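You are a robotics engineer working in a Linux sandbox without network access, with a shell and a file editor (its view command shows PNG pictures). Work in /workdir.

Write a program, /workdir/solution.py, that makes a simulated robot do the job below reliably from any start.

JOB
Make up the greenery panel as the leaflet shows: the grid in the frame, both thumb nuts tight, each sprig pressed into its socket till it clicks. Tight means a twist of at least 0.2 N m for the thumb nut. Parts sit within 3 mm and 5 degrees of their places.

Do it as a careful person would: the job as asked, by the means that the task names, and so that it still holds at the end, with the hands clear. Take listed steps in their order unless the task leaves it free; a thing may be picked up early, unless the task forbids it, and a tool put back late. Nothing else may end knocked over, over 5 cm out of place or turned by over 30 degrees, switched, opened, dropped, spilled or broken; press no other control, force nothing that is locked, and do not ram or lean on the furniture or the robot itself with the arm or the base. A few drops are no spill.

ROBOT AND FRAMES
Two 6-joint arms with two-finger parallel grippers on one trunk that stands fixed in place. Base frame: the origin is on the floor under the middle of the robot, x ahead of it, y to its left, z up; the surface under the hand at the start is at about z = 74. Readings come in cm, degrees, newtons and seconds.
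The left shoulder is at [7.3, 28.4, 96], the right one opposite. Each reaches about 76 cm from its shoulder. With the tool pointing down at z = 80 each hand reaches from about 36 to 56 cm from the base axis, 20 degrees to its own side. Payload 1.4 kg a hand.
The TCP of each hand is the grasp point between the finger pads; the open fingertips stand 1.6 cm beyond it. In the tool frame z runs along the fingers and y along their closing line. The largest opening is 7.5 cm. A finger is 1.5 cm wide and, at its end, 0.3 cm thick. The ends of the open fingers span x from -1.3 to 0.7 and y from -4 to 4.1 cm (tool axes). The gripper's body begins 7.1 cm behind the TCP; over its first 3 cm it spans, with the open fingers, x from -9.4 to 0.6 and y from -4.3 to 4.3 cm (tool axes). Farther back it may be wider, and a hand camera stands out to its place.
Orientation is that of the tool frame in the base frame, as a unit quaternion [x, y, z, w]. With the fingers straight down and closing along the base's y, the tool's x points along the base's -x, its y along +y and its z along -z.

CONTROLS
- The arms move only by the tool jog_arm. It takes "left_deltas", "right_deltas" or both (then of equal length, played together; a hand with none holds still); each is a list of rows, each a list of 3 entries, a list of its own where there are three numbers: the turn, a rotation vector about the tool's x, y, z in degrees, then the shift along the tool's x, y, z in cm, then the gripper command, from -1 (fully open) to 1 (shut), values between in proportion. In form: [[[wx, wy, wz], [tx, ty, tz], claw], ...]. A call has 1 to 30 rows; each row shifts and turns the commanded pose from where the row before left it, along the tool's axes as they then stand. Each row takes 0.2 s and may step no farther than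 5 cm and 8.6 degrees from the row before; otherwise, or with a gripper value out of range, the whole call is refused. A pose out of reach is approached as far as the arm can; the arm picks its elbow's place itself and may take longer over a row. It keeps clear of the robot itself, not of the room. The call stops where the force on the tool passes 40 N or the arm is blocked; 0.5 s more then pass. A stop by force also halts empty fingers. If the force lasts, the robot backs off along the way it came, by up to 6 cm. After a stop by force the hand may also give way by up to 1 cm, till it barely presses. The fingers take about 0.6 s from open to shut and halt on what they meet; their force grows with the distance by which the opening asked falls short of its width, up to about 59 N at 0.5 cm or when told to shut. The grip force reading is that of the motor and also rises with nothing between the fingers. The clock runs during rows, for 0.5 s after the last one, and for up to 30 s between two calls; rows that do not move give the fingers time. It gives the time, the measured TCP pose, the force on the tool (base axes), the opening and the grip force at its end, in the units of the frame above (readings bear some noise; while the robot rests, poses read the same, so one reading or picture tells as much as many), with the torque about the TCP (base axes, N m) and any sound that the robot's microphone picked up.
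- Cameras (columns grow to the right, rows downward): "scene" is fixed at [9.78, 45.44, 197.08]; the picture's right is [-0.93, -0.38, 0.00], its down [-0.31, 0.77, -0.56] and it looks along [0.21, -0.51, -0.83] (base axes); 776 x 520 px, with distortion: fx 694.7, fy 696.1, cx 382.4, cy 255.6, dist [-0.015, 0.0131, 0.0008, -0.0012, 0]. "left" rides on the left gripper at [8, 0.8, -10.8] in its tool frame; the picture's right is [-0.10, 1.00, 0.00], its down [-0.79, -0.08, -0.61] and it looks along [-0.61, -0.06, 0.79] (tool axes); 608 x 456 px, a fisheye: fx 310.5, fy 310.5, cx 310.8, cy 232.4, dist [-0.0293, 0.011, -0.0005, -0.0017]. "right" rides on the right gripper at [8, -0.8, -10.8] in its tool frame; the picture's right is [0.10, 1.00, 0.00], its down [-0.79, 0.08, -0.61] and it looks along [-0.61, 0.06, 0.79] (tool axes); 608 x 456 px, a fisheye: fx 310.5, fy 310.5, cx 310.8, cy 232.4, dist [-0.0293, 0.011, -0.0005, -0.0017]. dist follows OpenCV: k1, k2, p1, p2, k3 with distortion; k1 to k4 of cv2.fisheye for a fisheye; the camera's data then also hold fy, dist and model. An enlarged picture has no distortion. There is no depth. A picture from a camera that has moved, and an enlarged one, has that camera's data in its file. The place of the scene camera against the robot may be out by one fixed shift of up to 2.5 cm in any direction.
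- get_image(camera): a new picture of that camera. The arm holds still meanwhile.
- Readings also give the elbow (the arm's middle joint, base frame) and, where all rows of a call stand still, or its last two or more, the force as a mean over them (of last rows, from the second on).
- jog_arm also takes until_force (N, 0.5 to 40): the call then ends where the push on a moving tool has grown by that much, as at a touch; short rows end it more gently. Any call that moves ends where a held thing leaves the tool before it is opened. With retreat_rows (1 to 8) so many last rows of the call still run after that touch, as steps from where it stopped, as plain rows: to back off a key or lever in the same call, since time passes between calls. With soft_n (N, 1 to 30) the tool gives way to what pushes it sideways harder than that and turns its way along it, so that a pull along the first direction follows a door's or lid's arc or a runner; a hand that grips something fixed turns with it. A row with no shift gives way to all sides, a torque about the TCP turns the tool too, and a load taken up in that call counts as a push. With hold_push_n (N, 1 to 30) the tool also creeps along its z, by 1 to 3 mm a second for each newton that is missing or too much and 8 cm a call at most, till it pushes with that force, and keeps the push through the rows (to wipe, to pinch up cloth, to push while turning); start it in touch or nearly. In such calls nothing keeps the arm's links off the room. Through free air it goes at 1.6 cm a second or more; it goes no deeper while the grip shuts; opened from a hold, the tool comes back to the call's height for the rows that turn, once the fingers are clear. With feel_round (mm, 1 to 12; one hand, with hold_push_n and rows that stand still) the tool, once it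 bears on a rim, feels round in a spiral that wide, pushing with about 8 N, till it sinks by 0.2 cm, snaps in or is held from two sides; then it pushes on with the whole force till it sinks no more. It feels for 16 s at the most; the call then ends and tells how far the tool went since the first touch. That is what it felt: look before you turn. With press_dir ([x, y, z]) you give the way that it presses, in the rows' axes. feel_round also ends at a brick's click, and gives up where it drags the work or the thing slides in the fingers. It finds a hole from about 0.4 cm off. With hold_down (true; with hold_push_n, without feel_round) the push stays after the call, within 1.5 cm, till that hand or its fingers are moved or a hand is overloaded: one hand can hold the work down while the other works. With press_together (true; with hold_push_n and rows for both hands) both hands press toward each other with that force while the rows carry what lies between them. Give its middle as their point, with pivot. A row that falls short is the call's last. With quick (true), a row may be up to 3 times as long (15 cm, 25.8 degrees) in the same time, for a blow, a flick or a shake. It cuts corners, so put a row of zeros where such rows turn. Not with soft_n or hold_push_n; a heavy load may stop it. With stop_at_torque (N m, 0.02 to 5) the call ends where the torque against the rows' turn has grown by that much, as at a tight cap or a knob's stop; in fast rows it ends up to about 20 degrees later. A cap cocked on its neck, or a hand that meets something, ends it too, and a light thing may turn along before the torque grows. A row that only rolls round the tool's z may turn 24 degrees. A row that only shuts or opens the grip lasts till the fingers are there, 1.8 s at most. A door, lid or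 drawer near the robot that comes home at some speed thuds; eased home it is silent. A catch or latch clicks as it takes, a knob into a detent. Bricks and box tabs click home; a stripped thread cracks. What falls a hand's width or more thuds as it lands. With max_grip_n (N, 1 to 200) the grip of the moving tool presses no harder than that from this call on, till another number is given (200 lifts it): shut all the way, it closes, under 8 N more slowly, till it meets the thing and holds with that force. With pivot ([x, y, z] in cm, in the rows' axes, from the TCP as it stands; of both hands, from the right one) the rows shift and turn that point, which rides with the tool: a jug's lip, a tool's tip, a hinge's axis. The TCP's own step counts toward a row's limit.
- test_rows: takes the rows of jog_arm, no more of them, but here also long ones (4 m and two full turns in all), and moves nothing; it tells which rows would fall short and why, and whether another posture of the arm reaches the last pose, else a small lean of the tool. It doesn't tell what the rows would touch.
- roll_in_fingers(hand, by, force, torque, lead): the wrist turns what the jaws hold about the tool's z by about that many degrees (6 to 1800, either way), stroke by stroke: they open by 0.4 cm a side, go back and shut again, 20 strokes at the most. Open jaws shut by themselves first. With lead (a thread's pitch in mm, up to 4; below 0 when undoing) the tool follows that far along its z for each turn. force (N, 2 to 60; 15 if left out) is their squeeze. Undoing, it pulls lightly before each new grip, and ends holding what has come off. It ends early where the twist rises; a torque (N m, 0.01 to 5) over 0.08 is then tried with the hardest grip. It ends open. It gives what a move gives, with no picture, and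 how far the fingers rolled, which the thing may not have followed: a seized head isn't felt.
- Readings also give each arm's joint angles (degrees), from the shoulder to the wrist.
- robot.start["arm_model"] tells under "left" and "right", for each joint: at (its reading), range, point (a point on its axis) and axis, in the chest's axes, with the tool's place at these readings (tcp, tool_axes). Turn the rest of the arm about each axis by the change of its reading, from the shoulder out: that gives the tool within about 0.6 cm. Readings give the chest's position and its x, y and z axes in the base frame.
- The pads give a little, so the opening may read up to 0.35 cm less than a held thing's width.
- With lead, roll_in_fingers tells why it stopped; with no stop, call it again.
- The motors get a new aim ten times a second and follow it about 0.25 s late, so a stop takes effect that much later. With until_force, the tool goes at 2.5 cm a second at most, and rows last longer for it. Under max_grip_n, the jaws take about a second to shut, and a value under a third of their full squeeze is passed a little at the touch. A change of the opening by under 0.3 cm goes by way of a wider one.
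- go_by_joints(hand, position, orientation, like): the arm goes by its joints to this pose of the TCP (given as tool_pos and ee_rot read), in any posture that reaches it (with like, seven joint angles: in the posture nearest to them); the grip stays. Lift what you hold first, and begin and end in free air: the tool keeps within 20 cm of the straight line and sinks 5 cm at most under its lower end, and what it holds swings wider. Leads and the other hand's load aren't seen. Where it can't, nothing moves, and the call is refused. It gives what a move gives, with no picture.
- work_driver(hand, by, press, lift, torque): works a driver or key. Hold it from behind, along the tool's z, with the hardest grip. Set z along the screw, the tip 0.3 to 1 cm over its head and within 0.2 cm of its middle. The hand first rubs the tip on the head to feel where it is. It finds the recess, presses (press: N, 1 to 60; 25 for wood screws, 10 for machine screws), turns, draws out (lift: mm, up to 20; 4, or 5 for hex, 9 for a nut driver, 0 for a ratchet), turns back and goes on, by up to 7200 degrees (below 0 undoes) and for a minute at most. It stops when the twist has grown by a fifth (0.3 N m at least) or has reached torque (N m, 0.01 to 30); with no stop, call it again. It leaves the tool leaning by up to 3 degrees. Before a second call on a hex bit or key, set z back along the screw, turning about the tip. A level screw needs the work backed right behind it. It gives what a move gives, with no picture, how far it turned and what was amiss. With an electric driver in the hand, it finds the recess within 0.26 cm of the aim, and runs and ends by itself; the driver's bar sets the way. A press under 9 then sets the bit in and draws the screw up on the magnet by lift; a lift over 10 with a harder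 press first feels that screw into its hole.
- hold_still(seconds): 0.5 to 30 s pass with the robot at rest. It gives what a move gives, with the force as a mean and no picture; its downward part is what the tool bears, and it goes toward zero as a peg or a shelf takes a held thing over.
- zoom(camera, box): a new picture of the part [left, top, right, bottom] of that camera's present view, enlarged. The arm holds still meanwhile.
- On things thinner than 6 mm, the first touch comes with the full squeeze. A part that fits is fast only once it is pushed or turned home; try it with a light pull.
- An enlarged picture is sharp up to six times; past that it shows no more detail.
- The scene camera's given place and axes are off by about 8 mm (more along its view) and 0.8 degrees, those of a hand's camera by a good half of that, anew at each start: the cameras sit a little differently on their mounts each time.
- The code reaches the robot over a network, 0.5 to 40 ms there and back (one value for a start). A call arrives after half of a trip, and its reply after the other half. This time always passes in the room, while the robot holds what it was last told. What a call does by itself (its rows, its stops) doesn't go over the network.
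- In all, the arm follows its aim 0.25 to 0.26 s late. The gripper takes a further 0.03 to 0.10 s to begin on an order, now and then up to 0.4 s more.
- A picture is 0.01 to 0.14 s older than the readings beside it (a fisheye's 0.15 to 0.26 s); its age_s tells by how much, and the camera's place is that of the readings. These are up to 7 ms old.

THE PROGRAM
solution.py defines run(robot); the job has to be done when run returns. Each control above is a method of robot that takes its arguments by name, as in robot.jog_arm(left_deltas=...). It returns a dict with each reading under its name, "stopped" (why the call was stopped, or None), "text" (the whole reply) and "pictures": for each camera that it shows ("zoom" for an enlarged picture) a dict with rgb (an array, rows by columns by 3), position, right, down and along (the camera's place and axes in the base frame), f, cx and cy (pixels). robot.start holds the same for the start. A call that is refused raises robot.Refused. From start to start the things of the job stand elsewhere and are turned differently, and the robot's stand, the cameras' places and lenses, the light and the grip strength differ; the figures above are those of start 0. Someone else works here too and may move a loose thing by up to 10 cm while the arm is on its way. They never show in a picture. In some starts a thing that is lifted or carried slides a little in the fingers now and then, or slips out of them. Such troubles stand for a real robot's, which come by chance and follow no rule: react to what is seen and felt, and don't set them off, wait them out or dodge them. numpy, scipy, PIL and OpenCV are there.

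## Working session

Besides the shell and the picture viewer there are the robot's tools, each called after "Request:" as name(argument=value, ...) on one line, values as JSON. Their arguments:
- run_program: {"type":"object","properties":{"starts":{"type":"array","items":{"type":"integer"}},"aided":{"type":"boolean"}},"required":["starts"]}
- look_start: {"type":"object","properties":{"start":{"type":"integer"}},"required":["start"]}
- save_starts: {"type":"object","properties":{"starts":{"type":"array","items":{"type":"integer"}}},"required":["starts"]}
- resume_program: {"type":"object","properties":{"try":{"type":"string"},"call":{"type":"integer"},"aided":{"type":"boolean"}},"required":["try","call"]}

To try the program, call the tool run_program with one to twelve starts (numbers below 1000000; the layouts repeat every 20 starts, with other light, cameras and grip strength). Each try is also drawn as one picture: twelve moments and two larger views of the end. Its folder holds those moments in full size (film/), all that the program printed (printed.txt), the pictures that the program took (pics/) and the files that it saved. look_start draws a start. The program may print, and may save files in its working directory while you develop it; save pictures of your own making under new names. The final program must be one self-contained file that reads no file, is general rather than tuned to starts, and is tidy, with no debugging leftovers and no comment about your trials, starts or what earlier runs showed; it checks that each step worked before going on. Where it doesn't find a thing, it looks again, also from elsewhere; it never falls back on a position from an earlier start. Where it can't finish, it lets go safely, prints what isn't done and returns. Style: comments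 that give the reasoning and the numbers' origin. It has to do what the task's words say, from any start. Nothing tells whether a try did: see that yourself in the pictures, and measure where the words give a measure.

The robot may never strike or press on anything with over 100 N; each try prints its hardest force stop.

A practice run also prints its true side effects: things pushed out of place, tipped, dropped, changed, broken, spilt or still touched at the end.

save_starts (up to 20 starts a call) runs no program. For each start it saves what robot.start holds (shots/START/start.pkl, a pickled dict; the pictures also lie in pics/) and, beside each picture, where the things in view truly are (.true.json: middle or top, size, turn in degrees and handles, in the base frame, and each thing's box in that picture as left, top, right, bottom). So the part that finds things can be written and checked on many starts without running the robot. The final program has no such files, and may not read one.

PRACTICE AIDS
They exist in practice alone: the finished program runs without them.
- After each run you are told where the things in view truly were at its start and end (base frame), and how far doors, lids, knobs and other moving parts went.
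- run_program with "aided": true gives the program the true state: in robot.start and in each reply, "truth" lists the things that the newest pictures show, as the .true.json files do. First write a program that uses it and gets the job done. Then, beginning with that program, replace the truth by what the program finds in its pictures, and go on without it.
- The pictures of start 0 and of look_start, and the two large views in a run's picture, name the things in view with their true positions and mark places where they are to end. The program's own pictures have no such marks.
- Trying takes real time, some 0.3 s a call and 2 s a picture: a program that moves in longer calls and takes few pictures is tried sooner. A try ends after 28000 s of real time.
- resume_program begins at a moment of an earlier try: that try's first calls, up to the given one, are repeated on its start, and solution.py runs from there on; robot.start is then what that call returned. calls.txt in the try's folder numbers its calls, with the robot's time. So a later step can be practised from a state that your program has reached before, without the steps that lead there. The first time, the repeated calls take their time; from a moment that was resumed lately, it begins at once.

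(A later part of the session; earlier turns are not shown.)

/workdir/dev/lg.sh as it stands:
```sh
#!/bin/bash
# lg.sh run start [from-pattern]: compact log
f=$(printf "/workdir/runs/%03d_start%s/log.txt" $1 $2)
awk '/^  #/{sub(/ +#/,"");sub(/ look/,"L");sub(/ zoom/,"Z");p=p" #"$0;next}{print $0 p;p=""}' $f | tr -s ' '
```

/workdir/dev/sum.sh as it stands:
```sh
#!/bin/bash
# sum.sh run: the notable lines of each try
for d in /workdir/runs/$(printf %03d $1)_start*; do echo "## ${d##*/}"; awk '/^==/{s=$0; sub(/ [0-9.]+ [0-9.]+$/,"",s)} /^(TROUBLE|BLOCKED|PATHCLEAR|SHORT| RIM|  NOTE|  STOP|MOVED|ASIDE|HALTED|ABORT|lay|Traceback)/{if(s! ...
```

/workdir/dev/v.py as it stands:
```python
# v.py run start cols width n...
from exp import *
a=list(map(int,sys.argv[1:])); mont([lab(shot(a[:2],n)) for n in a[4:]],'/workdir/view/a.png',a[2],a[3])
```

```bash
cd /workdir; dev/sum.sh 38; dev/lg.sh 38 79 | sed -n '/== boxwood sprig 4/,/TROUBLE/p' | cut -c1-200 | tail -22; dev/lg.sh 38 68 | sed -n '/== yellow sprig 3/,/TROUBLE/p' | cut -c1-200 | head -40
```

```text
## 038_start67
== thumb nut 1: RIM
== yellow sprig 4: lay
## 038_start68
== white sprig 1: ASIDE lay lay
== yellow sprig 3: RIM <TROUBLE the yellow sprig does not click> lay
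## 038_start74
== yellow sprig 4: <SHORT [42.41 -4.55 81.39] [40.55 -4.96 80.22] [ 43.77 27.93 123.13 -9.31 117.94 31.66] [ 43.93 27.9 123.89 -14.82 121.76 29.> <TROUBLE the yellow sprig does not click> lay
## 038_start75
## 038_start76
== thumb nut 1: <TROUBLE the nut is not on its stud>
== thumb nut 1: MOVED lay lay
== white sprig 1: lay
## 038_start77
== thumb nut 1: MOVED
## 038_start78
== thumb nut 1: MOVED
== yellow sprig 3: RIM
## 038_start79
== yellow sprig 2: lay lay
== boxwood sprig 4: <TROUBLE the boxwood sprig does not click> lay <SHORT [31.12 -3.54 77.41] [29.79 -4.76 77.08] [ 43.82 32.45 113.18 30.92 97.88 62.75] [ 44.8 30.27 115.83 23.02 99.45 61.>
study None None #984L
study None None #987L
study None None #990L
study None None #993L
stem 0.07 0.33 [ 0.05 -0.83 0.56] #996L #997Z #1000L #1001Z
stem fit 22 1.0 [ 0.05 -0.83 0.56] [-0. -0.03 0.02]
stem -0.09 0.74 [ 0.05 -0.83 0.56] #1005L #1006Z #1010L #1011Z
stem fit 64 0.85 [ 0.05 -0.84 0.54] [ 0.01 -0.09 0.04]
located boxwood sprig [31.78 -3.84 76.43] [ 0.05 -0.84 0.54] 0.85
plan 0.79 right [ 0.47 -0. 0.88]
take 0.86 [-0.04 0.07 0. ] #1016Z
take 0.89 [-0.02 -0.03 0.02] #1020Z
gap 4.18 [-0.29 0.04 0.31]
 inhand 50 0.76 [ 0. 0. 0. -0.06 -0. -0.07] #1025Z
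 inhand 36 0.97 [-0.97 0.75 0.49 0.11 0.01 0.07]
 inhand 27 0.42 [ 0. 0. 0. -0.1 -0. -0.09] #1028Z
 inhand 33 0.89 [ 0.06 0.52 -0.07 0.1 0. 0.05]
 socket 82 0.84 [-0.3 -0.01 -0.01]
 sunk [-0. 0.06 -0.96] [-0.1, 0.4, 1.0]
 press [0.01 0. 0.01] [ 0.05 -0.08 0.07] 29 [0.9, 0.0, 3.2] True
checkpoint 0 call 1043
== drawing back 1148.5 1441.0
== yellow sprig 3 828.1 908.3
stem -0.15 0.82 [-0.58 0.54 0.62] #587L #588Z #591L #592Z
stem fit 56 0.74 [-0.6 0.59 0.54] [-0.07 0.06 0.04]
stem -0.07 1.25 [-0.58 0.59 0.56] #596L #597Z #601L #602Z
stem fit 70 0.57 [-0.54 0.54 0.64] [-0. -0.01 -0. ]
located yellow sprig [33.95 5.16 76.33] [-0.54 0.54 0.64] 0.57
plan 0.0 right [ 0.47 -0. 0.88]
take 0.69 [-0.05 0.02 0.01] #606Z
take 0.54 [ 0. -0. 0.01] #612Z
gap 4.18 [-0.29 0. 0.23]
 inhand 23 0.38 [ 0. 0. 0. -0.11 -0. -0.12] #615Z
 inhand 27 0.77 [-2.69 0.56 1.36 0.05 0.01 0.02]
 inhand 27 0.45 [ 0. 0. 0. 0. -0. -0.] #618Z
 inhand 29 0.83 [-0.03 1.08 -0.24 0.05 -0. 0.02]
 socket 71 0.72 [-0.06 0.05 -0. ]
 sunk [ 0.04 -0.04 -0.44] [-5.1, -0.5, 9.6]
 felt [ 0.02 -0.09 -0.42] [-1.3, 0.4, 5.5]
 RIM -0.44
 inhand 19 0.35 [ 0. 0. 0. 0.01 -0. -0.01] #631Z
 inhand 30 0.86 [ 0.21 0.64 -0.26 -0.01 0. -0.02]
 socket 48 0.49 [ 0.09 -0.03 0. ]
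 sunk [ 0.03 0.04 -0.96] [-0.6, 1.1, 2.7]
 press [ 0. 0.08 -0.32] [-0.07 -0.12 -0.07] 30 [-6.3, -1.5, 22.6] False
 inhand 22 0.41 [ 0. 0. 0. -0.01 -0. -0.01] #658Z
 inhand 29 0.78 [-0.12 0.91 -0.1 0.02 -0. 0. ]
 socket 70 0.71 [-0.05 -0.11 -0. ]
 sunk [ 0.14 0.03 -0.18] [1.2, -1.0, 8.8]
 felt [ 0.11 0.14 -1.23] [-1.8, -0.5, 2.6]
 press [-0.04 0.09 -0.34] [-0.13 -0.32 0.32] 30 [-8.1, -2.4, 21.6] False
TROUBLE the yellow sprig does not click
== yellow sprig 3 828.1 1038.2
study 0.51 [0.16 0.04 0.28 0.06 0.05 0.03] #695L
study 0.51 [-0.15 0.09 -0.16 0.13 -0.03 0.1 ] #698L
study 0.58 [ 0.04 0.04 -0.2 -0.16 -0.03 0. ] #701L
study 0.54 [0.11 0.08 0.05 0.06 0.04 0.01] #704L
stem -0.23 0.55 [-0.27 0.03 0.96] #710L #711Z #714L #715Z
stem fit 44 0.8 [-0.63 0.43 0.64] [-0.06 -0.03 -0. ]
stem -0.2 1.03 [-0.61 0.43 0.67] #718L #719Z #723L #724Z
stem fit 61 0.68 [-0.63 0.42 0.65] [-0.08 -0.08 0.03]
located yellow sprig [33.99 4.51 76.4 ] [-0.63 0.42 0.65] 0.68
```

```bash
cd /workdir; dev/lg.sh 38 74 | sed -n '/== yellow sprig 4/,/TROUBLE/p' | cut -c1-200 | head -34; dev/lg.sh 38 76 | sed -n '/== thumb nut 1/,/checkpoint/p' | cut -c1-200 | head -50
```

```text
== yellow sprig 4 341.5 759.7
stem 0.96 0.96 [0. 0. 1.] #480L #481Z #484L #485Z
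located yellow sprig [ 73.06 -34.13 78.17] [0. 0. 1.] 0.73
plan 2.84 right [ 0.79 -0. 0.62]
take 0.62 [-0.05 -0.05 -0.06] #489Z
take 0.55 [-0. 0.05 -0.03] #491Z
gap 4.17 [-0.3 -0.03 0.22]
 inhand 30 0.59 [ 0. 0. 0. -0.04 0. 0.02] #494Z
 inhand 44 0.98 [-0.28 -0.6 0.36 0.07 0. 0.06]
 inhand 23 0.44 [ 0. 0. 0. -0.07 0. -0.04] #497Z
 inhand 40 0.89 [ 0.1 -0.02 -0.1 0.06 0. 0.04]
 socket 63 0.82 [ 0.14 -0.06 0.01]
 sunk [ 0.06 -0.01 -1. ] [3.2, 0.9, 2.5]
 press [ 0.09 0.2 -0.84] [-0.84 0.14 1.1 ] 51 [2.2, -3.2, 10.6] False
SHORT [42.41 -4.55 81.39] [40.55 -4.96 80.22] [ 43.77 27.93 123.13 -9.31 117.94 31.66] [ 43.93 27.9 123.89 -14.82 121.76 29.07]
 inhand 28 0.54 [ 0. 0. 0. -0.01 0. 0.03] #539Z
 inhand 21 0.47 [-0.01 -0.36 0.04 -0.09 -0. -0.03]
 OTHER 35 0.9 12.95
 socket 61 0.77 [ 0.01 -0.13 -0. ]
 sunk [ 0.16 -0. -0.95] [3.6, 1.2, 1.1]
 press [ 0.15 -0.15 -0.17] [ 0.41 -0.53 -0.17] 38 [-3.4, -1.4, 20.5] False
TROUBLE the yellow sprig does not click
== yellow sprig 4 341.5 859.1
study 0.51 [-0. -0.14 0.85 0.16 0.13 0.09] #587L
study 0.5 [-0.11 0.01 -0.12 -0.09 0.03 0.01] #590L
study 0.51 [ 0.11 -0.11 -0.12 -0.21 -0.09 0.01] #593L
study 0.48 [0.11 0.03 0.05 0.02 0.07 0.01] #596L
stem -0.44 0.54 [0.02 0.41 0.91] #602L #603Z #606L #607Z
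stem fit 44 0.73 [-0.13 0.68 0.72] [ 0. 0. -0.02]
stem -0.55 1.19 [-0.29 0.78 0.56] #610L #611Z #614L #615Z
stem fit 101 0.68 [-0.31 0.77 0.56] [-0.01 -0.03 0.01]
located yellow sprig [29.15 -4.09 76.33] [-0.31 0.77 0.56] 0.68
plan 0.0 right [ 0.47 -0. 0.88]
take 0.64 [-0.08 0.04 0.01] #619Z
== thumb nut 1 110.2 39.8
study 0.65 [ 0.32 0.02 0.05 0.09 -0.06 0.04] #96L
study 0.67 [-0. -0.14 0.17 0.06 -0.08 -0. ] #99L
study 0.68 [ 0.03 0.02 -0.34 -0.22 0.19 0.08] #102L
study 0.67 [ 0.3 0.11 -0.11 -0.16 0.11 -0.05] #105L
located thumb nut [32.54 13.08 75.46] [0. 0. 1.] 0.84 #108L #109Z #112L #113Z
plan 0.0 left [ 0.21 -0. 0.98]
take 0.91 [ 0.08 -0.06 -0.01] #117Z
take 0.9 [ 0.04 0.05 -0.08] #119Z
gap 2.35 [ 0.06 -0.06 0.81]
 inhand 34 0.83 [-0.01 -1.16 0. -0.15 0.03 -0.09] #123Z
 inhand 35 0.83 [-0.02 1.11 0. -0.01 -0. -0. ] #126Z
 grid 227 0.49 [-0.01 -0.13 0.02 0.05 0.08 -0.04] #127L
 sunk [-0.02 0.02 -0.51] [-4.0, 2.0, 8.7]
stroke 27 [ 0.04 0.2 -0.98]
 turned 208 [-3.9, 1.2, -0.9] 0.05 2.38 False
TROUBLE the nut is not on its stud
== thumb nut 1 190.7 39.8
study 0.68 [ 0.16 0.14 0.3 0.14 -0.05 0.06] #160L
study 0.66 [ 0.06 -0.23 -0.05 0.06 0. -0.03] #163L
study 0.67 [ 0.22 -0.03 -0.28 -0.15 0.16 0.07] #166L
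study 0.63 [ 0.27 -0.05 -0.23 -0.09 0.16 0.02] #169L
MOVED [50.22 8.31 77.09] [52.72 8.81 76.3 ] #172L #173Z #176L #177Z
plan 2.18 left [ 0.21 -0. 0.98]
located thumb nut [52.77 8.64 76. ] [ 0.87 -0.49 -0.02] 0.62 #180L #181Z #185L #186Z #189L #190Z #193L #194Z
plan 16.36 right [ 1. -0. -0.]
study 0.67 [-0.2 -0.27 0.1 0.31 0.07 0.03] #199L
study 0.71 [ 0.19 0. -0.04 -0.08 -0.18 0.03] #202L
study 0.72 [-0.18 0.04 0.31 0.21 0.05 0.05] #205L
study 0.69 [-0.03 -0.04 -0.01 0.04 -0.2 0.04] #208L
located thumb nut [52.77 8.73 75.96] [ 0.88 -0.48 -0.01] 0.66 #211L #212Z #215L #216Z #219L #220Z #223L #224Z
plan 16.95 right [ 1. -0. -0.]
take 0.66 [-0.14 -0.02 -0.04] #228Z
take 0.78 [ 0.24 -0.08 0.09] #234Z
gap 2.26 [0. 0.06 1.01]
 inhand 25 0.6 [-0. 2.43 0. -0.21 -0.05 -0.06] #242Z
 inhand 24 0.53 [ -0.1 -16.01 0. -0.19 0.03 -0.2 ]
 inhand 15 0.28 [-0.02 1.48 0. -0.03 0.02 0.04]
 inhand 24 0.55 [-0.01 14.77 0. -0.3 -0.01 0.02]
 inhand 29 0.72 [ 0. 8.33 0. -0.36 -0. 0.18]
 inhand 21 0.7 [-0.01 8.1 0. -0.08 -0.01 -0.08]
 inhand 18 0.78 [-0. -0.49 0. -0.01 0. -0.15]
 inhand 13 0.57 [ 0. -5.07 0. -0.04 0.02 -0.18]
 OTHER 18 0.78 27.08
lay 16.66 [32. -3. 75.25] [0.94 0.34 0. ]
located thumb nut [32.29 -3.07 75.18] [0.94 0.33 0.04] 0.75 #257L #258Z #261L #262Z #265L #266Z #269L #270Z
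plan 9.75 left [ 0.91 -0. 0.41]
take 0.77 [-0.01 0.2 -0.03] #274Z
take 0.88 [-0.02 0.01 -0.02] #280Z
gap 2.26 [ 0.16 -0.06 0.88]
```

```bash
cd /workdir; dev/lg.sh 38 79 | sed -n '/== boxwood sprig 4/,/TROUBLE/p' | cut -c1-200 | head -24; cat dev/z.py dev/w.py; cd dev; python3 z.py 38 76 2 800 123 126
```

```text
== boxwood sprig 4 1148.5 1230.5
stem 1.05 1.05 [0. 0. 1.] #848L #849Z #852L #853Z
located boxwood sprig [72.81 -1.68 78.22] [0. 0. 1.] 0.86
plan 8.43 right [0.75 0.5 0.43]
take 0.84 [ 0.1 -0.3 -0.26] #857Z
take 0.87 [ 0.07 -0.03 -0.14] #861Z
gap 4.25 [-0.32 0.02 0.27]
 inhand 54 0.84 [ 0. 0. 0. 0.05 -0. 0.01] #869Z
 inhand 35 0.71 [ 1.3 -0.51 0.12 -0.17 -0.04 -0.05]
 inhand 48 0.74 [ 0. 0. 0. 0.17 -0. 0.12] #872Z
 inhand 31 0.63 [ 0.11 -0.17 0.54 -0.16 -0.03 -0.06]
 socket 41 0.48 [-0.05 -0. -0. ]
 sunk [ 0.15 0.04 -0.07] [-0.3, -0.9, 8.0]
 felt [ 0.47 0.3 -0.79] [-1.0, -0.7, 1.1]
 press [ 0.07 0.05 -0.56] [ 0.42 -0.54 -0.33] 58 [-0.3, 0.8, 6.2] False
 inhand 38 0.58 [0. 0. 0. 0.14 0. 0.1 ] #918Z
 inhand 24 0.49 [-0.2 -0.28 1.55 -0.15 -0.02 -0.06]
 OTHER 24 0.51 8.42
 socket 31 0.32 [-0.22 -0.02 -0.01]
 sunk [ 0.07 0.03 -0.9 ] [2.9, 2.9, 1.5]
 press [-0.07 0.01 -0.85] [-0.31 0.31 0.01] 58 [5.5, 4.7, 4.6] False
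TROUBLE the boxwood sprig does not click
== boxwood sprig 4 1148.5 1360.9
study None None #984L
# z.py run start cols width n...: enlarged tips
from exp import *
a=list(map(int,sys.argv[1:])); ims=[]
for n in a[4:]:
    p=shot(a[:2],n); im=show(p)
    u,v=p.project(apply(p.arm.T@p.H,-p.held.kind.height*UP)).astype(int)
    r=int(1.1*p.focal[0]/14)
    im=cv2.resize(im[max(v-r,0):v+r,max(u-r,0):u+r],(500,500),interpolation=cv2.INTER_CUBIC)
    im=np.clip(im.astype(float)*200/np.percentile(im,98),0,255).astype(np.uint8)
    ims.append(lab(p,im))
mont(ims,'/workdir/view/a.png',a[2],a[3])
# w.py run start cols width n...: pictures, with the held thing's predicted outline
from exp import *
a=list(map(int,sys.argv[1:])); ims=[]
for n in a[4:]:
    p=shot(a[:2],n); im=lab(p)
    if p.held: over(im,p,Nut if p.held.kind==NUT else Stem(KINDS[p.held.kind.name]),p.arm.T@p.H)
    ims.append(im)
mont(ims,'/workdir/view/a.png',a[2],a[3])
```

View /workdir/view/a.png

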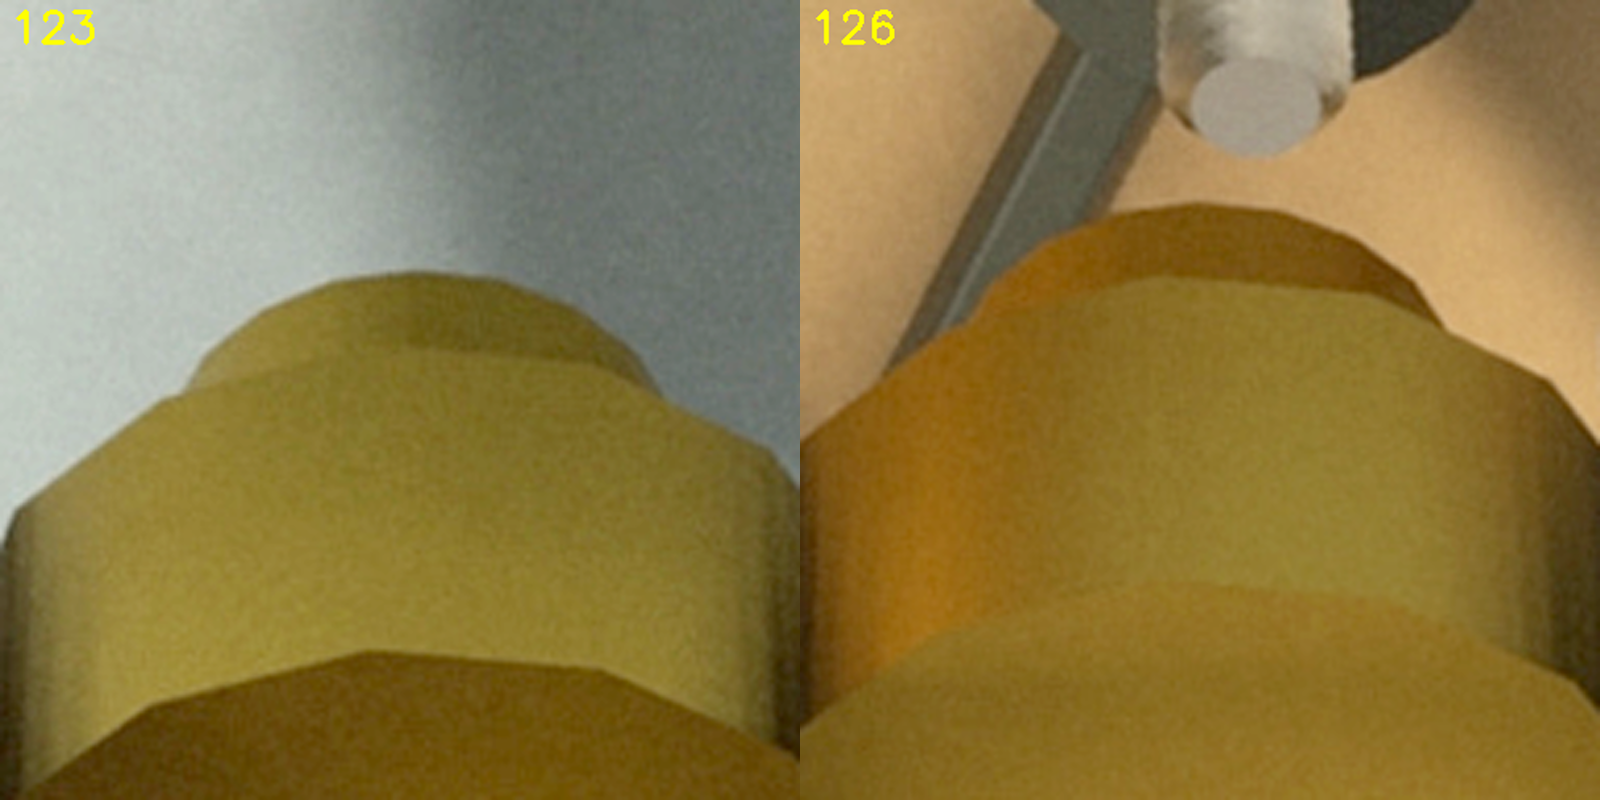

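```bash
cd /workdir; ls runs/038_start76 | head -30; sed -n '126,158p' runs/038_start76/calls.txt | cut -c1-260; for r in runs/038_* runs/034_* runs/029_*; do grep -B1 -A3 '^stroke' $r/log.txt | grep -v '^--' | tr -s ' ' | sed 's/False//; s/turned [0-9]*//' | paste - - - - - | cut -c1-230; done
```

```text
calls.txt
cp0.pkl
cp1.pkl
cp10.pkl
cp11.pkl
cp12.pkl
cp13.pkl
cp14.pkl
cp2.pkl
cp3.pkl
cp4.pkl
cp5.pkl
cp6.pkl
cp7.pkl
cp8.pkl
cp9.pkl
film
film.png
log.txt
p
pics
printed.txt
room.pkl
solution.py
126 151.9 s zoom
127 152.0 s get_image
128 153.0 s jog_arm
129 153.7 s jog_arm
130 154.4 s jog_arm
131 155.1 s jog_arm
132 155.8 s jog_arm
133 156.5 s jog_arm
134 157.2 s jog_arm
135 157.9 s jog_arm
136 158.6 s jog_arm
137 159.3 s jog_arm
138 160.0 s jog_arm
139 160.7 s jog_arm
140 161.4 s jog_arm
141 162.1 s jog_arm
142 162.8 s jog_arm
143 164.5 s jog_arm
144 165.2 s jog_arm
145 169.4 s jog_arm
146 170.3 s jog_arm
147 171.0 s jog_arm
148 172.5 s jog_arm
149 178.2 s jog_arm
150 179.3 s jog_arm
151 185.2 s jog_arm
152 185.9 s jog_arm
153 186.6 s jog_arm
154 188.7 s jog_arm
155 189.6 s jog_arm
156 190.7 s jog_arm
157 191.9 s jog_arm
158 195.5 s jog_arm
 sunk [-0.02 -0.05 -0.6 ] [1.7, 0.5, 7.0]	stroke 21 [ 0.23 0.26 -0.94]	  [-5.7, 3.1, 0.1] 0.05 2.27 	  [-5.5, 3.0, 0.0] 0.06 2.4 	  [-1.3, 1.3, 0.4] 0.04 2.27 
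 sunk [-0.04 -0.03 -0.44] [-5.8, -2.3, 9.7]	stroke 27 [-0.1 0.18 -0.98]	  [-3.6, -0.4, -0.3] 0.05 2.37 	  [-1.6, 0.1, 1.5] 0.07 2.27 	  [-1.2, 0.0, 0.3] 0.06 2.4 
 sunk [-0. -0.05 -0.51] [-2.6, -1.7, 7.4]	stroke 27 [-0.14 0.15 -0.98]	  [-0.4, 1.1, -0.9] 0.1 2.27 	  [1.0, 1.8, 3.1] 0.05 2.41 	  [-1.4, 0.7, -0.2] 0.01 2.27 
 sunk [ 0.11 0.07 -0.49] [0.1, -0.1, 8.6]	stroke 27 [-0.05 0.2 -0.98]	  [-3.5, 0.5, 0.1] 0.06 2.27 	  [-2.6, -0.6, 0.5] 0.05 2.41 	  [1.8, -0.1, 1.3] 0.03 2.27 
 sunk [-0.03 0. -0.54] [3.1, -2.2, 9.2]	stroke 27 [ 0.06 0.2 -0.98]	  [2.8, -1.1, 1.3] 0.03 2.42 	  [-6.6, 3.4, -0.1] 0.06 2.26 	  [-2.9, 1.4, 0.6] 0.07 2.42 
 sunk [-0.02 -0.03 -0.44] [0.6, 0.5, 8.1]	stroke 27 [-0.1 0.18 -0.98]	  [-4.4, -1.4, -2.5] 0.07 2.26 	  [-3.7, -0.6, 2.4] 0.03 2.42 	  [-3.8, -1.7, 0.1] 0.04 2.26 
 sunk [-0.05 -0.06 -0.42] [-3.8, -0.9, 6.0]	stroke 27 [-0.12 0.17 -0.98]	  [-4.1, -0.3, -0.5] 0.02 2.42 	  [-2.2, 0.0, 0.0] 0.04 2.26 	  [-2.3, -1.4, 2.2] 0.0 2.42 
 sunk [ 0.04 -0.06 -0.48] [1.2, -1.0, 9.2]	stroke 27 [ 0.01 0.21 -0.98]	  [1.1, 0.4, 2.0] 0.04 2.38 	  [-0.4, 0.2, 0.2] 0.06 2.26 	  [-3.0, 1.8, 1.2] 0.0 2.42 
 sunk [-0.02 0.02 -0.51] [-4.0, 2.0, 8.7]	stroke 27 [ 0.04 0.2 -0.98]	  [-3.9, 1.2, -0.9] 0.05 2.38 	TROUBLE the nut is not on its stud	== thumb nut 1 190.7 39.8
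 felt [ 0.01 -0.18 -0.47] [-3.3, 1.8, 4.1]	stroke 27 [ 0.04 0.2 -0.98]	  [-3.3, 1.7, 0.0] 0.03 2.28 	  [-5.1, 2.1, 1.9] 0.03 2.4 	  [0.3, -0.4, 0.5] 0.07 2.33 
 sunk [-0.04 0.01 -0.47] [4.0, 0.5, 7.0]	stroke 27 [-0.12 0.17 -0.98]	  [-3.2, -2.1, 0.4] 0.04 2.4 	  [-4.8, -2.2, 1.3] 0.05 2.26 	  [-2.1, -1.2, 1.6] 0.04 2.4 
 felt [-0.17 -0.07 -0.47] [3.6, -1.9, 6.4]	stroke 27 [ 0.09 0.19 -0.98]	  [-3.6, 2.9, 0.4] 0.04 2.29 	  [-2.9, 3.6, 0.5] 0.08 2.39 	  [-5.0, 2.1, -1.1] 0.01 2.27 
 sunk [ 0.02 -0.01 -0.49] [-4.7, -0.3, 8.3]	stroke 27 [-0.08 0.19 -0.98]	  [-0.5, -0.2, 0.7] 0.06 2.27 	  [-2.5, 0.1, 4.0] 0.01 2.39 	  [-2.1, 0.4, -0.9] 0.03 2.27 
 felt [-0.15 0.08 -0.58] [0.1, -0.7, 5.4]	stroke 27 [-0.14 0.16 -0.98]	  [-2.1, 0.1, -0.3] 0.03 2.37 	  [-1.7, -1.2, 0.7] 0.04 2.38 	  [0.6, 0.4, -0.2] 0.06 2.25 
 felt [ 0.08 0.02 -0.46] [2.5, -0.5, 5.1]	stroke 27 [-0.03 0.21 -0.98]	  [-0.1, 1.4, 1.0] 0.05 2.37 	  [-3.1, 0.4, -0.9] 0.03 2.38 	  [-2.1, 0.4, 2.6] 0.03 2.27 
 sunk [-0.02 0.04 -0.46] [-3.2, 0.3, 8.3]	stroke 27 [ 0. 0.21 -0.98]	  [-1.2, 1.2, -0.3] 0.03 2.29 	  [-1.6, 1.5, 3.3] 0.03 2.41 	  [-1.8, 0.1, 0.0] 0.03 2.26 
study 0.65 [-0.13 0.2 -0.28 -0.11 0.04 0.01]	stroke 27 [ 0.05 0.2 -0.98]	  [-4.4, 0.0, 1.8] 0.04 2.26 	  [-1.1, -0.9, 0.2] 0.03 2.41 	  [-5.7, 2.0, 0.6] 0.07 2.26 
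 sunk [-0.01 -0.02 -0.51] [-2.1, -2.3, 6.9]	stroke 27 [-0.16 0.14 -0.98]	  [0.2, -0.3, 0.5] 0.06 2.27 	  [-3.9, -2.2, 1.7] 0.08 2.42 	  [-0.7, -1.5, 0.7] 0.02 2.26 
== thumb nut 1 20.1 371.5	stroke 27 [-0.16 0.14 -0.98]	  [-3.8, -1.8, -2.4] -0.03 2.27 True	twist [0, 0.18, 0.33, 0.36, 0.31, 0.32, 0.21, 0.14, 0.1, 0.16, 0.2, 0.31, 0.48, 0.47]	 #259 zoom
 sunk [-0.04 0.02 -0.46] [-3.5, -0.8, 6.6]	stroke 27 [-0.07 0.19 -0.98]	  [-3.1, 1.0, -0.1] 0.05 2.26 	  [0.9, -0.1, 0.6] 0.05 2.41 	  [-2.8, 0.3, 0.4] 0.01 2.27 
 sunk [-0.09 -0.01 -0.5 ] [-3.8, -2.2, 10.1]	stroke 27 [-0.13 0.16 -0.98]	  [-1.7, -2.2, -0.1] -0.02 2.28 	  [-3.5, -2.0, 0.2] 0.05 2.41 	  [2.7, 1.9, 2.3] 0.03 2.24 
 sunk [-0.06 -0. -0.44] [-2.4, -0.3, 7.7]	stroke 27 [-0.03 0.21 -0.98]	  [-2.5, -0.2, -1.2] 0.05 2.28 	  [-3.8, 0.3, -0.2] 0.04 2.41 	  [-1.1, -0.8, 0.5] 0.03 2.28 
 sunk [-0.07 0.01 -0.41] [-4.8, 2.4, 5.3]	stroke 21 [ 0.23 0.26 -0.94]	  [3.7, -1.1, 0.7] 0.06 2.4 	  [1.4, -1.1, 2.9] 0.04 2.28 	  [-4.7, 2.8, 0.6] 0.05 2.4 
 sunk [-0.04 -0.06 -0.4 ] [-0.6, -0.4, 5.9]	stroke 27 [-0.1 0.18 -0.98]	  [-5.3, -0.7, -0.3] 0.08 2.28 	  [-5.0, -1.2, -0.2] 0.03 2.4 	  [-0.1, -0.5, 3.2] 0.05 2.28 
 sunk [ 0.02 0.07 -0.51] [0.6, -0.7, 8.4]	stroke 27 [ 0.06 0.2 -0.98]	  [-1.9, 1.6, 1.2] 0.04 2.38 	  [2.5, -1.4, 2.5] 0.02 2.38 	  [-0.9, -0.2, 0.5] 0.05 2.27 
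 sunk [-0.07 -0.03 -0.49] [-3.2, -0.9, 9.9]	stroke 27 [-0.13 0.17 -0.98]	  [0.5, 1.0, -3.4] 0.04 2.27 	  [-0.7, 0.7, 1.3] 0.05 2.42 	  [-1.1, -0.4, 0.5] 0.02 2.27 
 sunk [-0.05 0.06 -0.47] [2.6, -0.8, 9.1]	stroke 27 [ 0.06 0.2 -0.98]	  [-4.4, 2.4, 0.1] 0.08 2.25 	  [-5.8, 3.2, -2.5] 0.08 2.4 	  [2.6, -0.5, 1.9] 0.04 2.25 
 sunk [-0.03 -0.01 -0.44] [-3.1, -0.8, 6.2]	stroke 27 [-0.1 0.18 -0.98]	  [-4.9, -1.7, -2.3] 0.03 2.27 	  [-3.4, -1.7, 2.4] 0.03 2.38 	  [-1.7, -0.6, -0.1] 0.03 2.35 
 sunk [-0.05 0.02 -0.54] [-4.7, -0.5, 7.4]	stroke 27 [-0.11 0.18 -0.98]	  [-3.3, -1.5, -0.1] 0.04 2.41 	  [-3.1, -1.4, -0.7] 0.06 2.27 	  [-3.0, -0.8, -1.6] 0.04 2.38 
 sunk [-0.06 -0.12 -0.41] [-4.9, 3.7, 11.0]	stroke 27 [-0.01 0.21 -0.98]	  [-6.1, 0.4, -0.2] 0.07 2.27 	  [-4.8, 1.2, 0.1] 0.04 2.38 	  [-2.4, 1.2, 0.2] 0.05 2.27 
 sunk [-0.07 0.04 -0.54] [-3.5, 0.1, 8.6]	stroke 27 [-0.11 0.18 -0.98]	  [-4.7, -0.6, 0.3] 0.03 2.28 	  [-3.6, -1.6, -0.3] 0.01 2.42 	  [-3.7, -1.0, 0.2] 0.04 2.26 
 sunk [-0.07 -0.02 -0.42] [-3.2, 1.3, 7.3]	stroke 27 [-0. 0.21 -0.98]	  [-0.2, -0.2, 0.5] 0.04 2.26 	  [-2.7, -0.4, -0.8] 0.07 2.38 	  [-3.7, 0.1, 0.5] 0.09 2.26 
 sunk [-0.04 -0.01 -0.56] [-4.0, -1.7, 11.3]	stroke 27 [-0.13 0.16 -0.98]	  [-2.8, -1.1, 0.8] 0.0 2.27 	  [-0.4, 0.6, -0.2] 0.02 2.41 	  [1.6, 1.1, 0.6] 0.03 2.27 
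 sunk [ 0.02 0.01 -0.42] [-2.8, -0.1, 7.1]	stroke 27 [-0.03 0.21 -0.98]	  [-2.0, 1.0, -0.6] 0.04 2.27 	  [-0.9, -0.5, 0.2] 0.05 2.41 	  [0.0, -0.1, -0.9] 0.02 2.27 
 sunk [-0.06 -0.03 -0.38] [0.9, -0.4, 8.4]	stroke 27 [-0.13 0.17 -0.98]	  [-1.8, -2.4, 0.8] 0.05 2.27 	  [-1.6, -1.1, 0.2] 0.06 2.39 	  [-3.3, -1.7, -0.8] 0.06 2.27 
 sunk [ 0. -0.06 -0.43] [0.6, 0.3, 8.2]	stroke 27 [-0. 0.21 -0.98]	  [-2.2, 0.7, -0.1] 0.05 2.39 	  [3.8, -1.0, 1.9] 0.06 2.27 	  [-2.0, 0.3, -0.1] 0.09 2.41 
 sunk [-0.05 -0.09 -0.43] [-3.2, -0.2, 8.6]	stroke 27 [-0.13 0.16 -0.98]	  [0.9, 0.9, 0.0] 0.09 2.26 	  [-2.1, 0.2, 1.5] 0.09 2.42 	  [-1.1, -0.9, 0.5] 0.05 2.26 
 sunk [-0.01 0.02 -0.46] [-2.3, 0.9, 9.6]	stroke 27 [-0.03 0.21 -0.98]	  [-3.7, 0.3, 0.2] 0.03 2.26 	  [3.2, -0.3, 3.5] 0.03 2.4 	  [3.4, -0.3, 2.3] 0.04 2.26 
 sunk [-0.03 -0.01 -0.52] [-2.3, -0.8, 7.3]	stroke 27 [-0.13 0.16 -0.98]	  [-0.5, -1.1, -0.7] 0.05 2.4 	  [-3.5, -1.3, 3.7] 0.01 2.28 	  [0.6, 0.1, -3.3] 0.03 2.4 
 sunk [ 0.03 0.04 -0.41] [1.7, -1.1, 8.8]	stroke 27 [-0.03 0.21 -0.98]	  [-0.3, 0.9, 0.3] 0.06 2.42 	  [-0.2, -0.4, 5.2] 0.02 2.28 	  [-2.3, 0.6, -2.7] 0.0 2.4 
 sunk [-0.07 -0. -0.47] [-5.3, -0.5, 8.6]	stroke 27 [-0.1 0.18 -0.98]	  [-4.5, -0.8, 0.9] 0.04 2.3 	  [-1.9, 0.1, -0.3] 0.08 2.42 	  [-3.1, -0.5, 0.4] 0.04 2.25 
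 sunk [-0.1 -0.01 -0.51] [-2.7, 1.3, 9.2]	stroke 27 [-0. 0.21 -0.98]	  [-1.2, 1.0, -0.3] 0.03 2.27 	  [-3.7, 1.1, -0.1] 0.05 2.4 	  [1.6, -1.2, 0.3] 0.04 2.27 
 sunk [-0.06 0.05 -0.38] [-3.7, 3.4, 7.6]	stroke 27 [ 0.08 0.19 -0.98]	  [2.8, -2.7, 3.2] 0.05 2.41 	  [1.9, -1.0, 0.1] 0.07 2.26 	  [3.0, -3.6, 1.4] 0.06 2.39 
 sunk [-0.06 0.01 -0.44] [-2.4, -1.1, 8.0]	stroke 27 [-0.1 0.18 -0.98]	  [1.0, -0.7, -0.4] 0.02 2.26 	  [-1.7, -0.2, 0.1] 0.08 2.39 	  [-3.1, -1.2, -0.1] 0.06 2.26 
 sunk [-0.06 -0.01 -0.38] [-2.5, 2.1, 7.2]	stroke 27 [ 0. 0.21 -0.98]	  [0.7, 0.9, 0.0] 0.03 2.27 	  [0.2, 0.1, 6.2] 0.04 2.41 	  [-1.5, 0.9, -0.5] 0.07 2.27 
study 0.65 [ 0.16 -0.19 -0.16 0.09 0.05 0.04]	stroke 27 [ 0.05 0.2 -0.98]	  [3.1, -1.7, -2.7] 0.04 2.27 	  [-1.7, 2.7, 0.0] 0.03 2.41 	  [-2.2, 0.8, 0.8] 0.07 2.27 
```

```bash
cd /workdir; grep -h '^located .* sprig' runs/02[6-9]_*/log.txt runs/03*/log.txt | tr -d '[]' | awk '$9<0.95 && $9>0.3 {printf "%s %s z%.1f s%s | ", substr($2,1,1), $9, $6, $10}'; echo; dev/lg.sh 38 68 | sed -n '/TROUBLE/,/checkpoint/p' | tail -14 | cut -c1-150; cd dev; python3 v.py 38 68 4 420 588 592 597 602 615 618 631 658
```

```text
p 0.56 z76.3 s0.77 | p 0.55 z76.3 s0.77 | p 0.71 z76.9 s0.44 | p 0.78 z77.8 s0.7 | b 0.67 z76.3 s0.3 | b 0.56 z76.4 s0.7 | w 0.53 z76.4 s0.47 | y 0.55 z76.2 s0.64 | p 0.57 z76.3 s0.59 | p 0.84 z76.4 s0.8 | p 0.53 z76.2 s0.83 | y 0.56 z76.4 s0.86 | b 0.56 z76.2 s0.85 | b 0.51 z76.3 s0.73 | b 0.54 z76.0 s0.54 | b 0.55 z76.3 s0.94 | y 0.52 z76.3 s0.66 | b 0.52 z76.2 s0.91 | y 0.5 z76.2 s0.79 | y 0.92 z77.5 s0.77 | y 0.67 z76.8 s0.59 | y 0.54 z76.3 s0.77 | b 0.53 z76.2 s0.81 | b 0.55 z76.4 s0.69 | b 0.58 z76.2 s0.86 | y 0.5 z76.4 s0.91 | b 0.56 z76.3 s0.53 | b 0.56 z76.3 s0.72 | b 0.53 z76.2 s0.51 | w 0.54 z76.4 s0.67 | w 0.57 z76.3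 s0.77 | w 0.53 z76.2 s0.82 | w 0.55 z77.2 s0.93 | w 0.55 z77.3 s0.77 | y 0.5 z76.2 s0.86 | w 0.53 z76.2 s0.52 | y 0.64 z76.3 s0.57 | y 0.65 z76.4 s0.68 | y 0.56 z76.3 s0.68 | p 0.57 z76.4 s0.48 | y 0.52 z76.3 s0.87 | b 0.54 z76.4 s0.85 | 
stem fit 61 0.68 [-0.63 0.42 0.65] [-0.08 -0.08 0.03]
located yellow sprig [33.99 4.51 76.4 ] [-0.63 0.42 0.65] 0.68
plan 0.0 right [ 0.47 -0. 0.88]
take 0.66 [-0.04 0.15 0.02] #729Z
take 0.6 [0.04 0.08 0.01] #731Z
gap 4.18 [-0.37 0. 0.31]
 inhand 30 0.48 [ 0. 0. 0. 0.04 0. -0.01] #734Z
 inhand 26 0.74 [-0.9 0.97 0.44 0.04 0. 0.01]
 inhand 30 0.48 [ 0. 0. 0. 0.01 -0. -0.03] #737Z
 inhand 33 0.94 [ 0.13 0.99 -0.15 0.03 -0. 0.01]
 socket 70 0.71 [-0.05 -0.17 -0.01]
 sunk [ 0.13 0.06 -0.91] [-1.0, 1.2, 0.8]
 press [-0.06 -0.04 -0.12] [-0.21 -0.12 -0.02] 29 [-2.3, 1.3, 3.8] True
checkpoint 7 call 754
```

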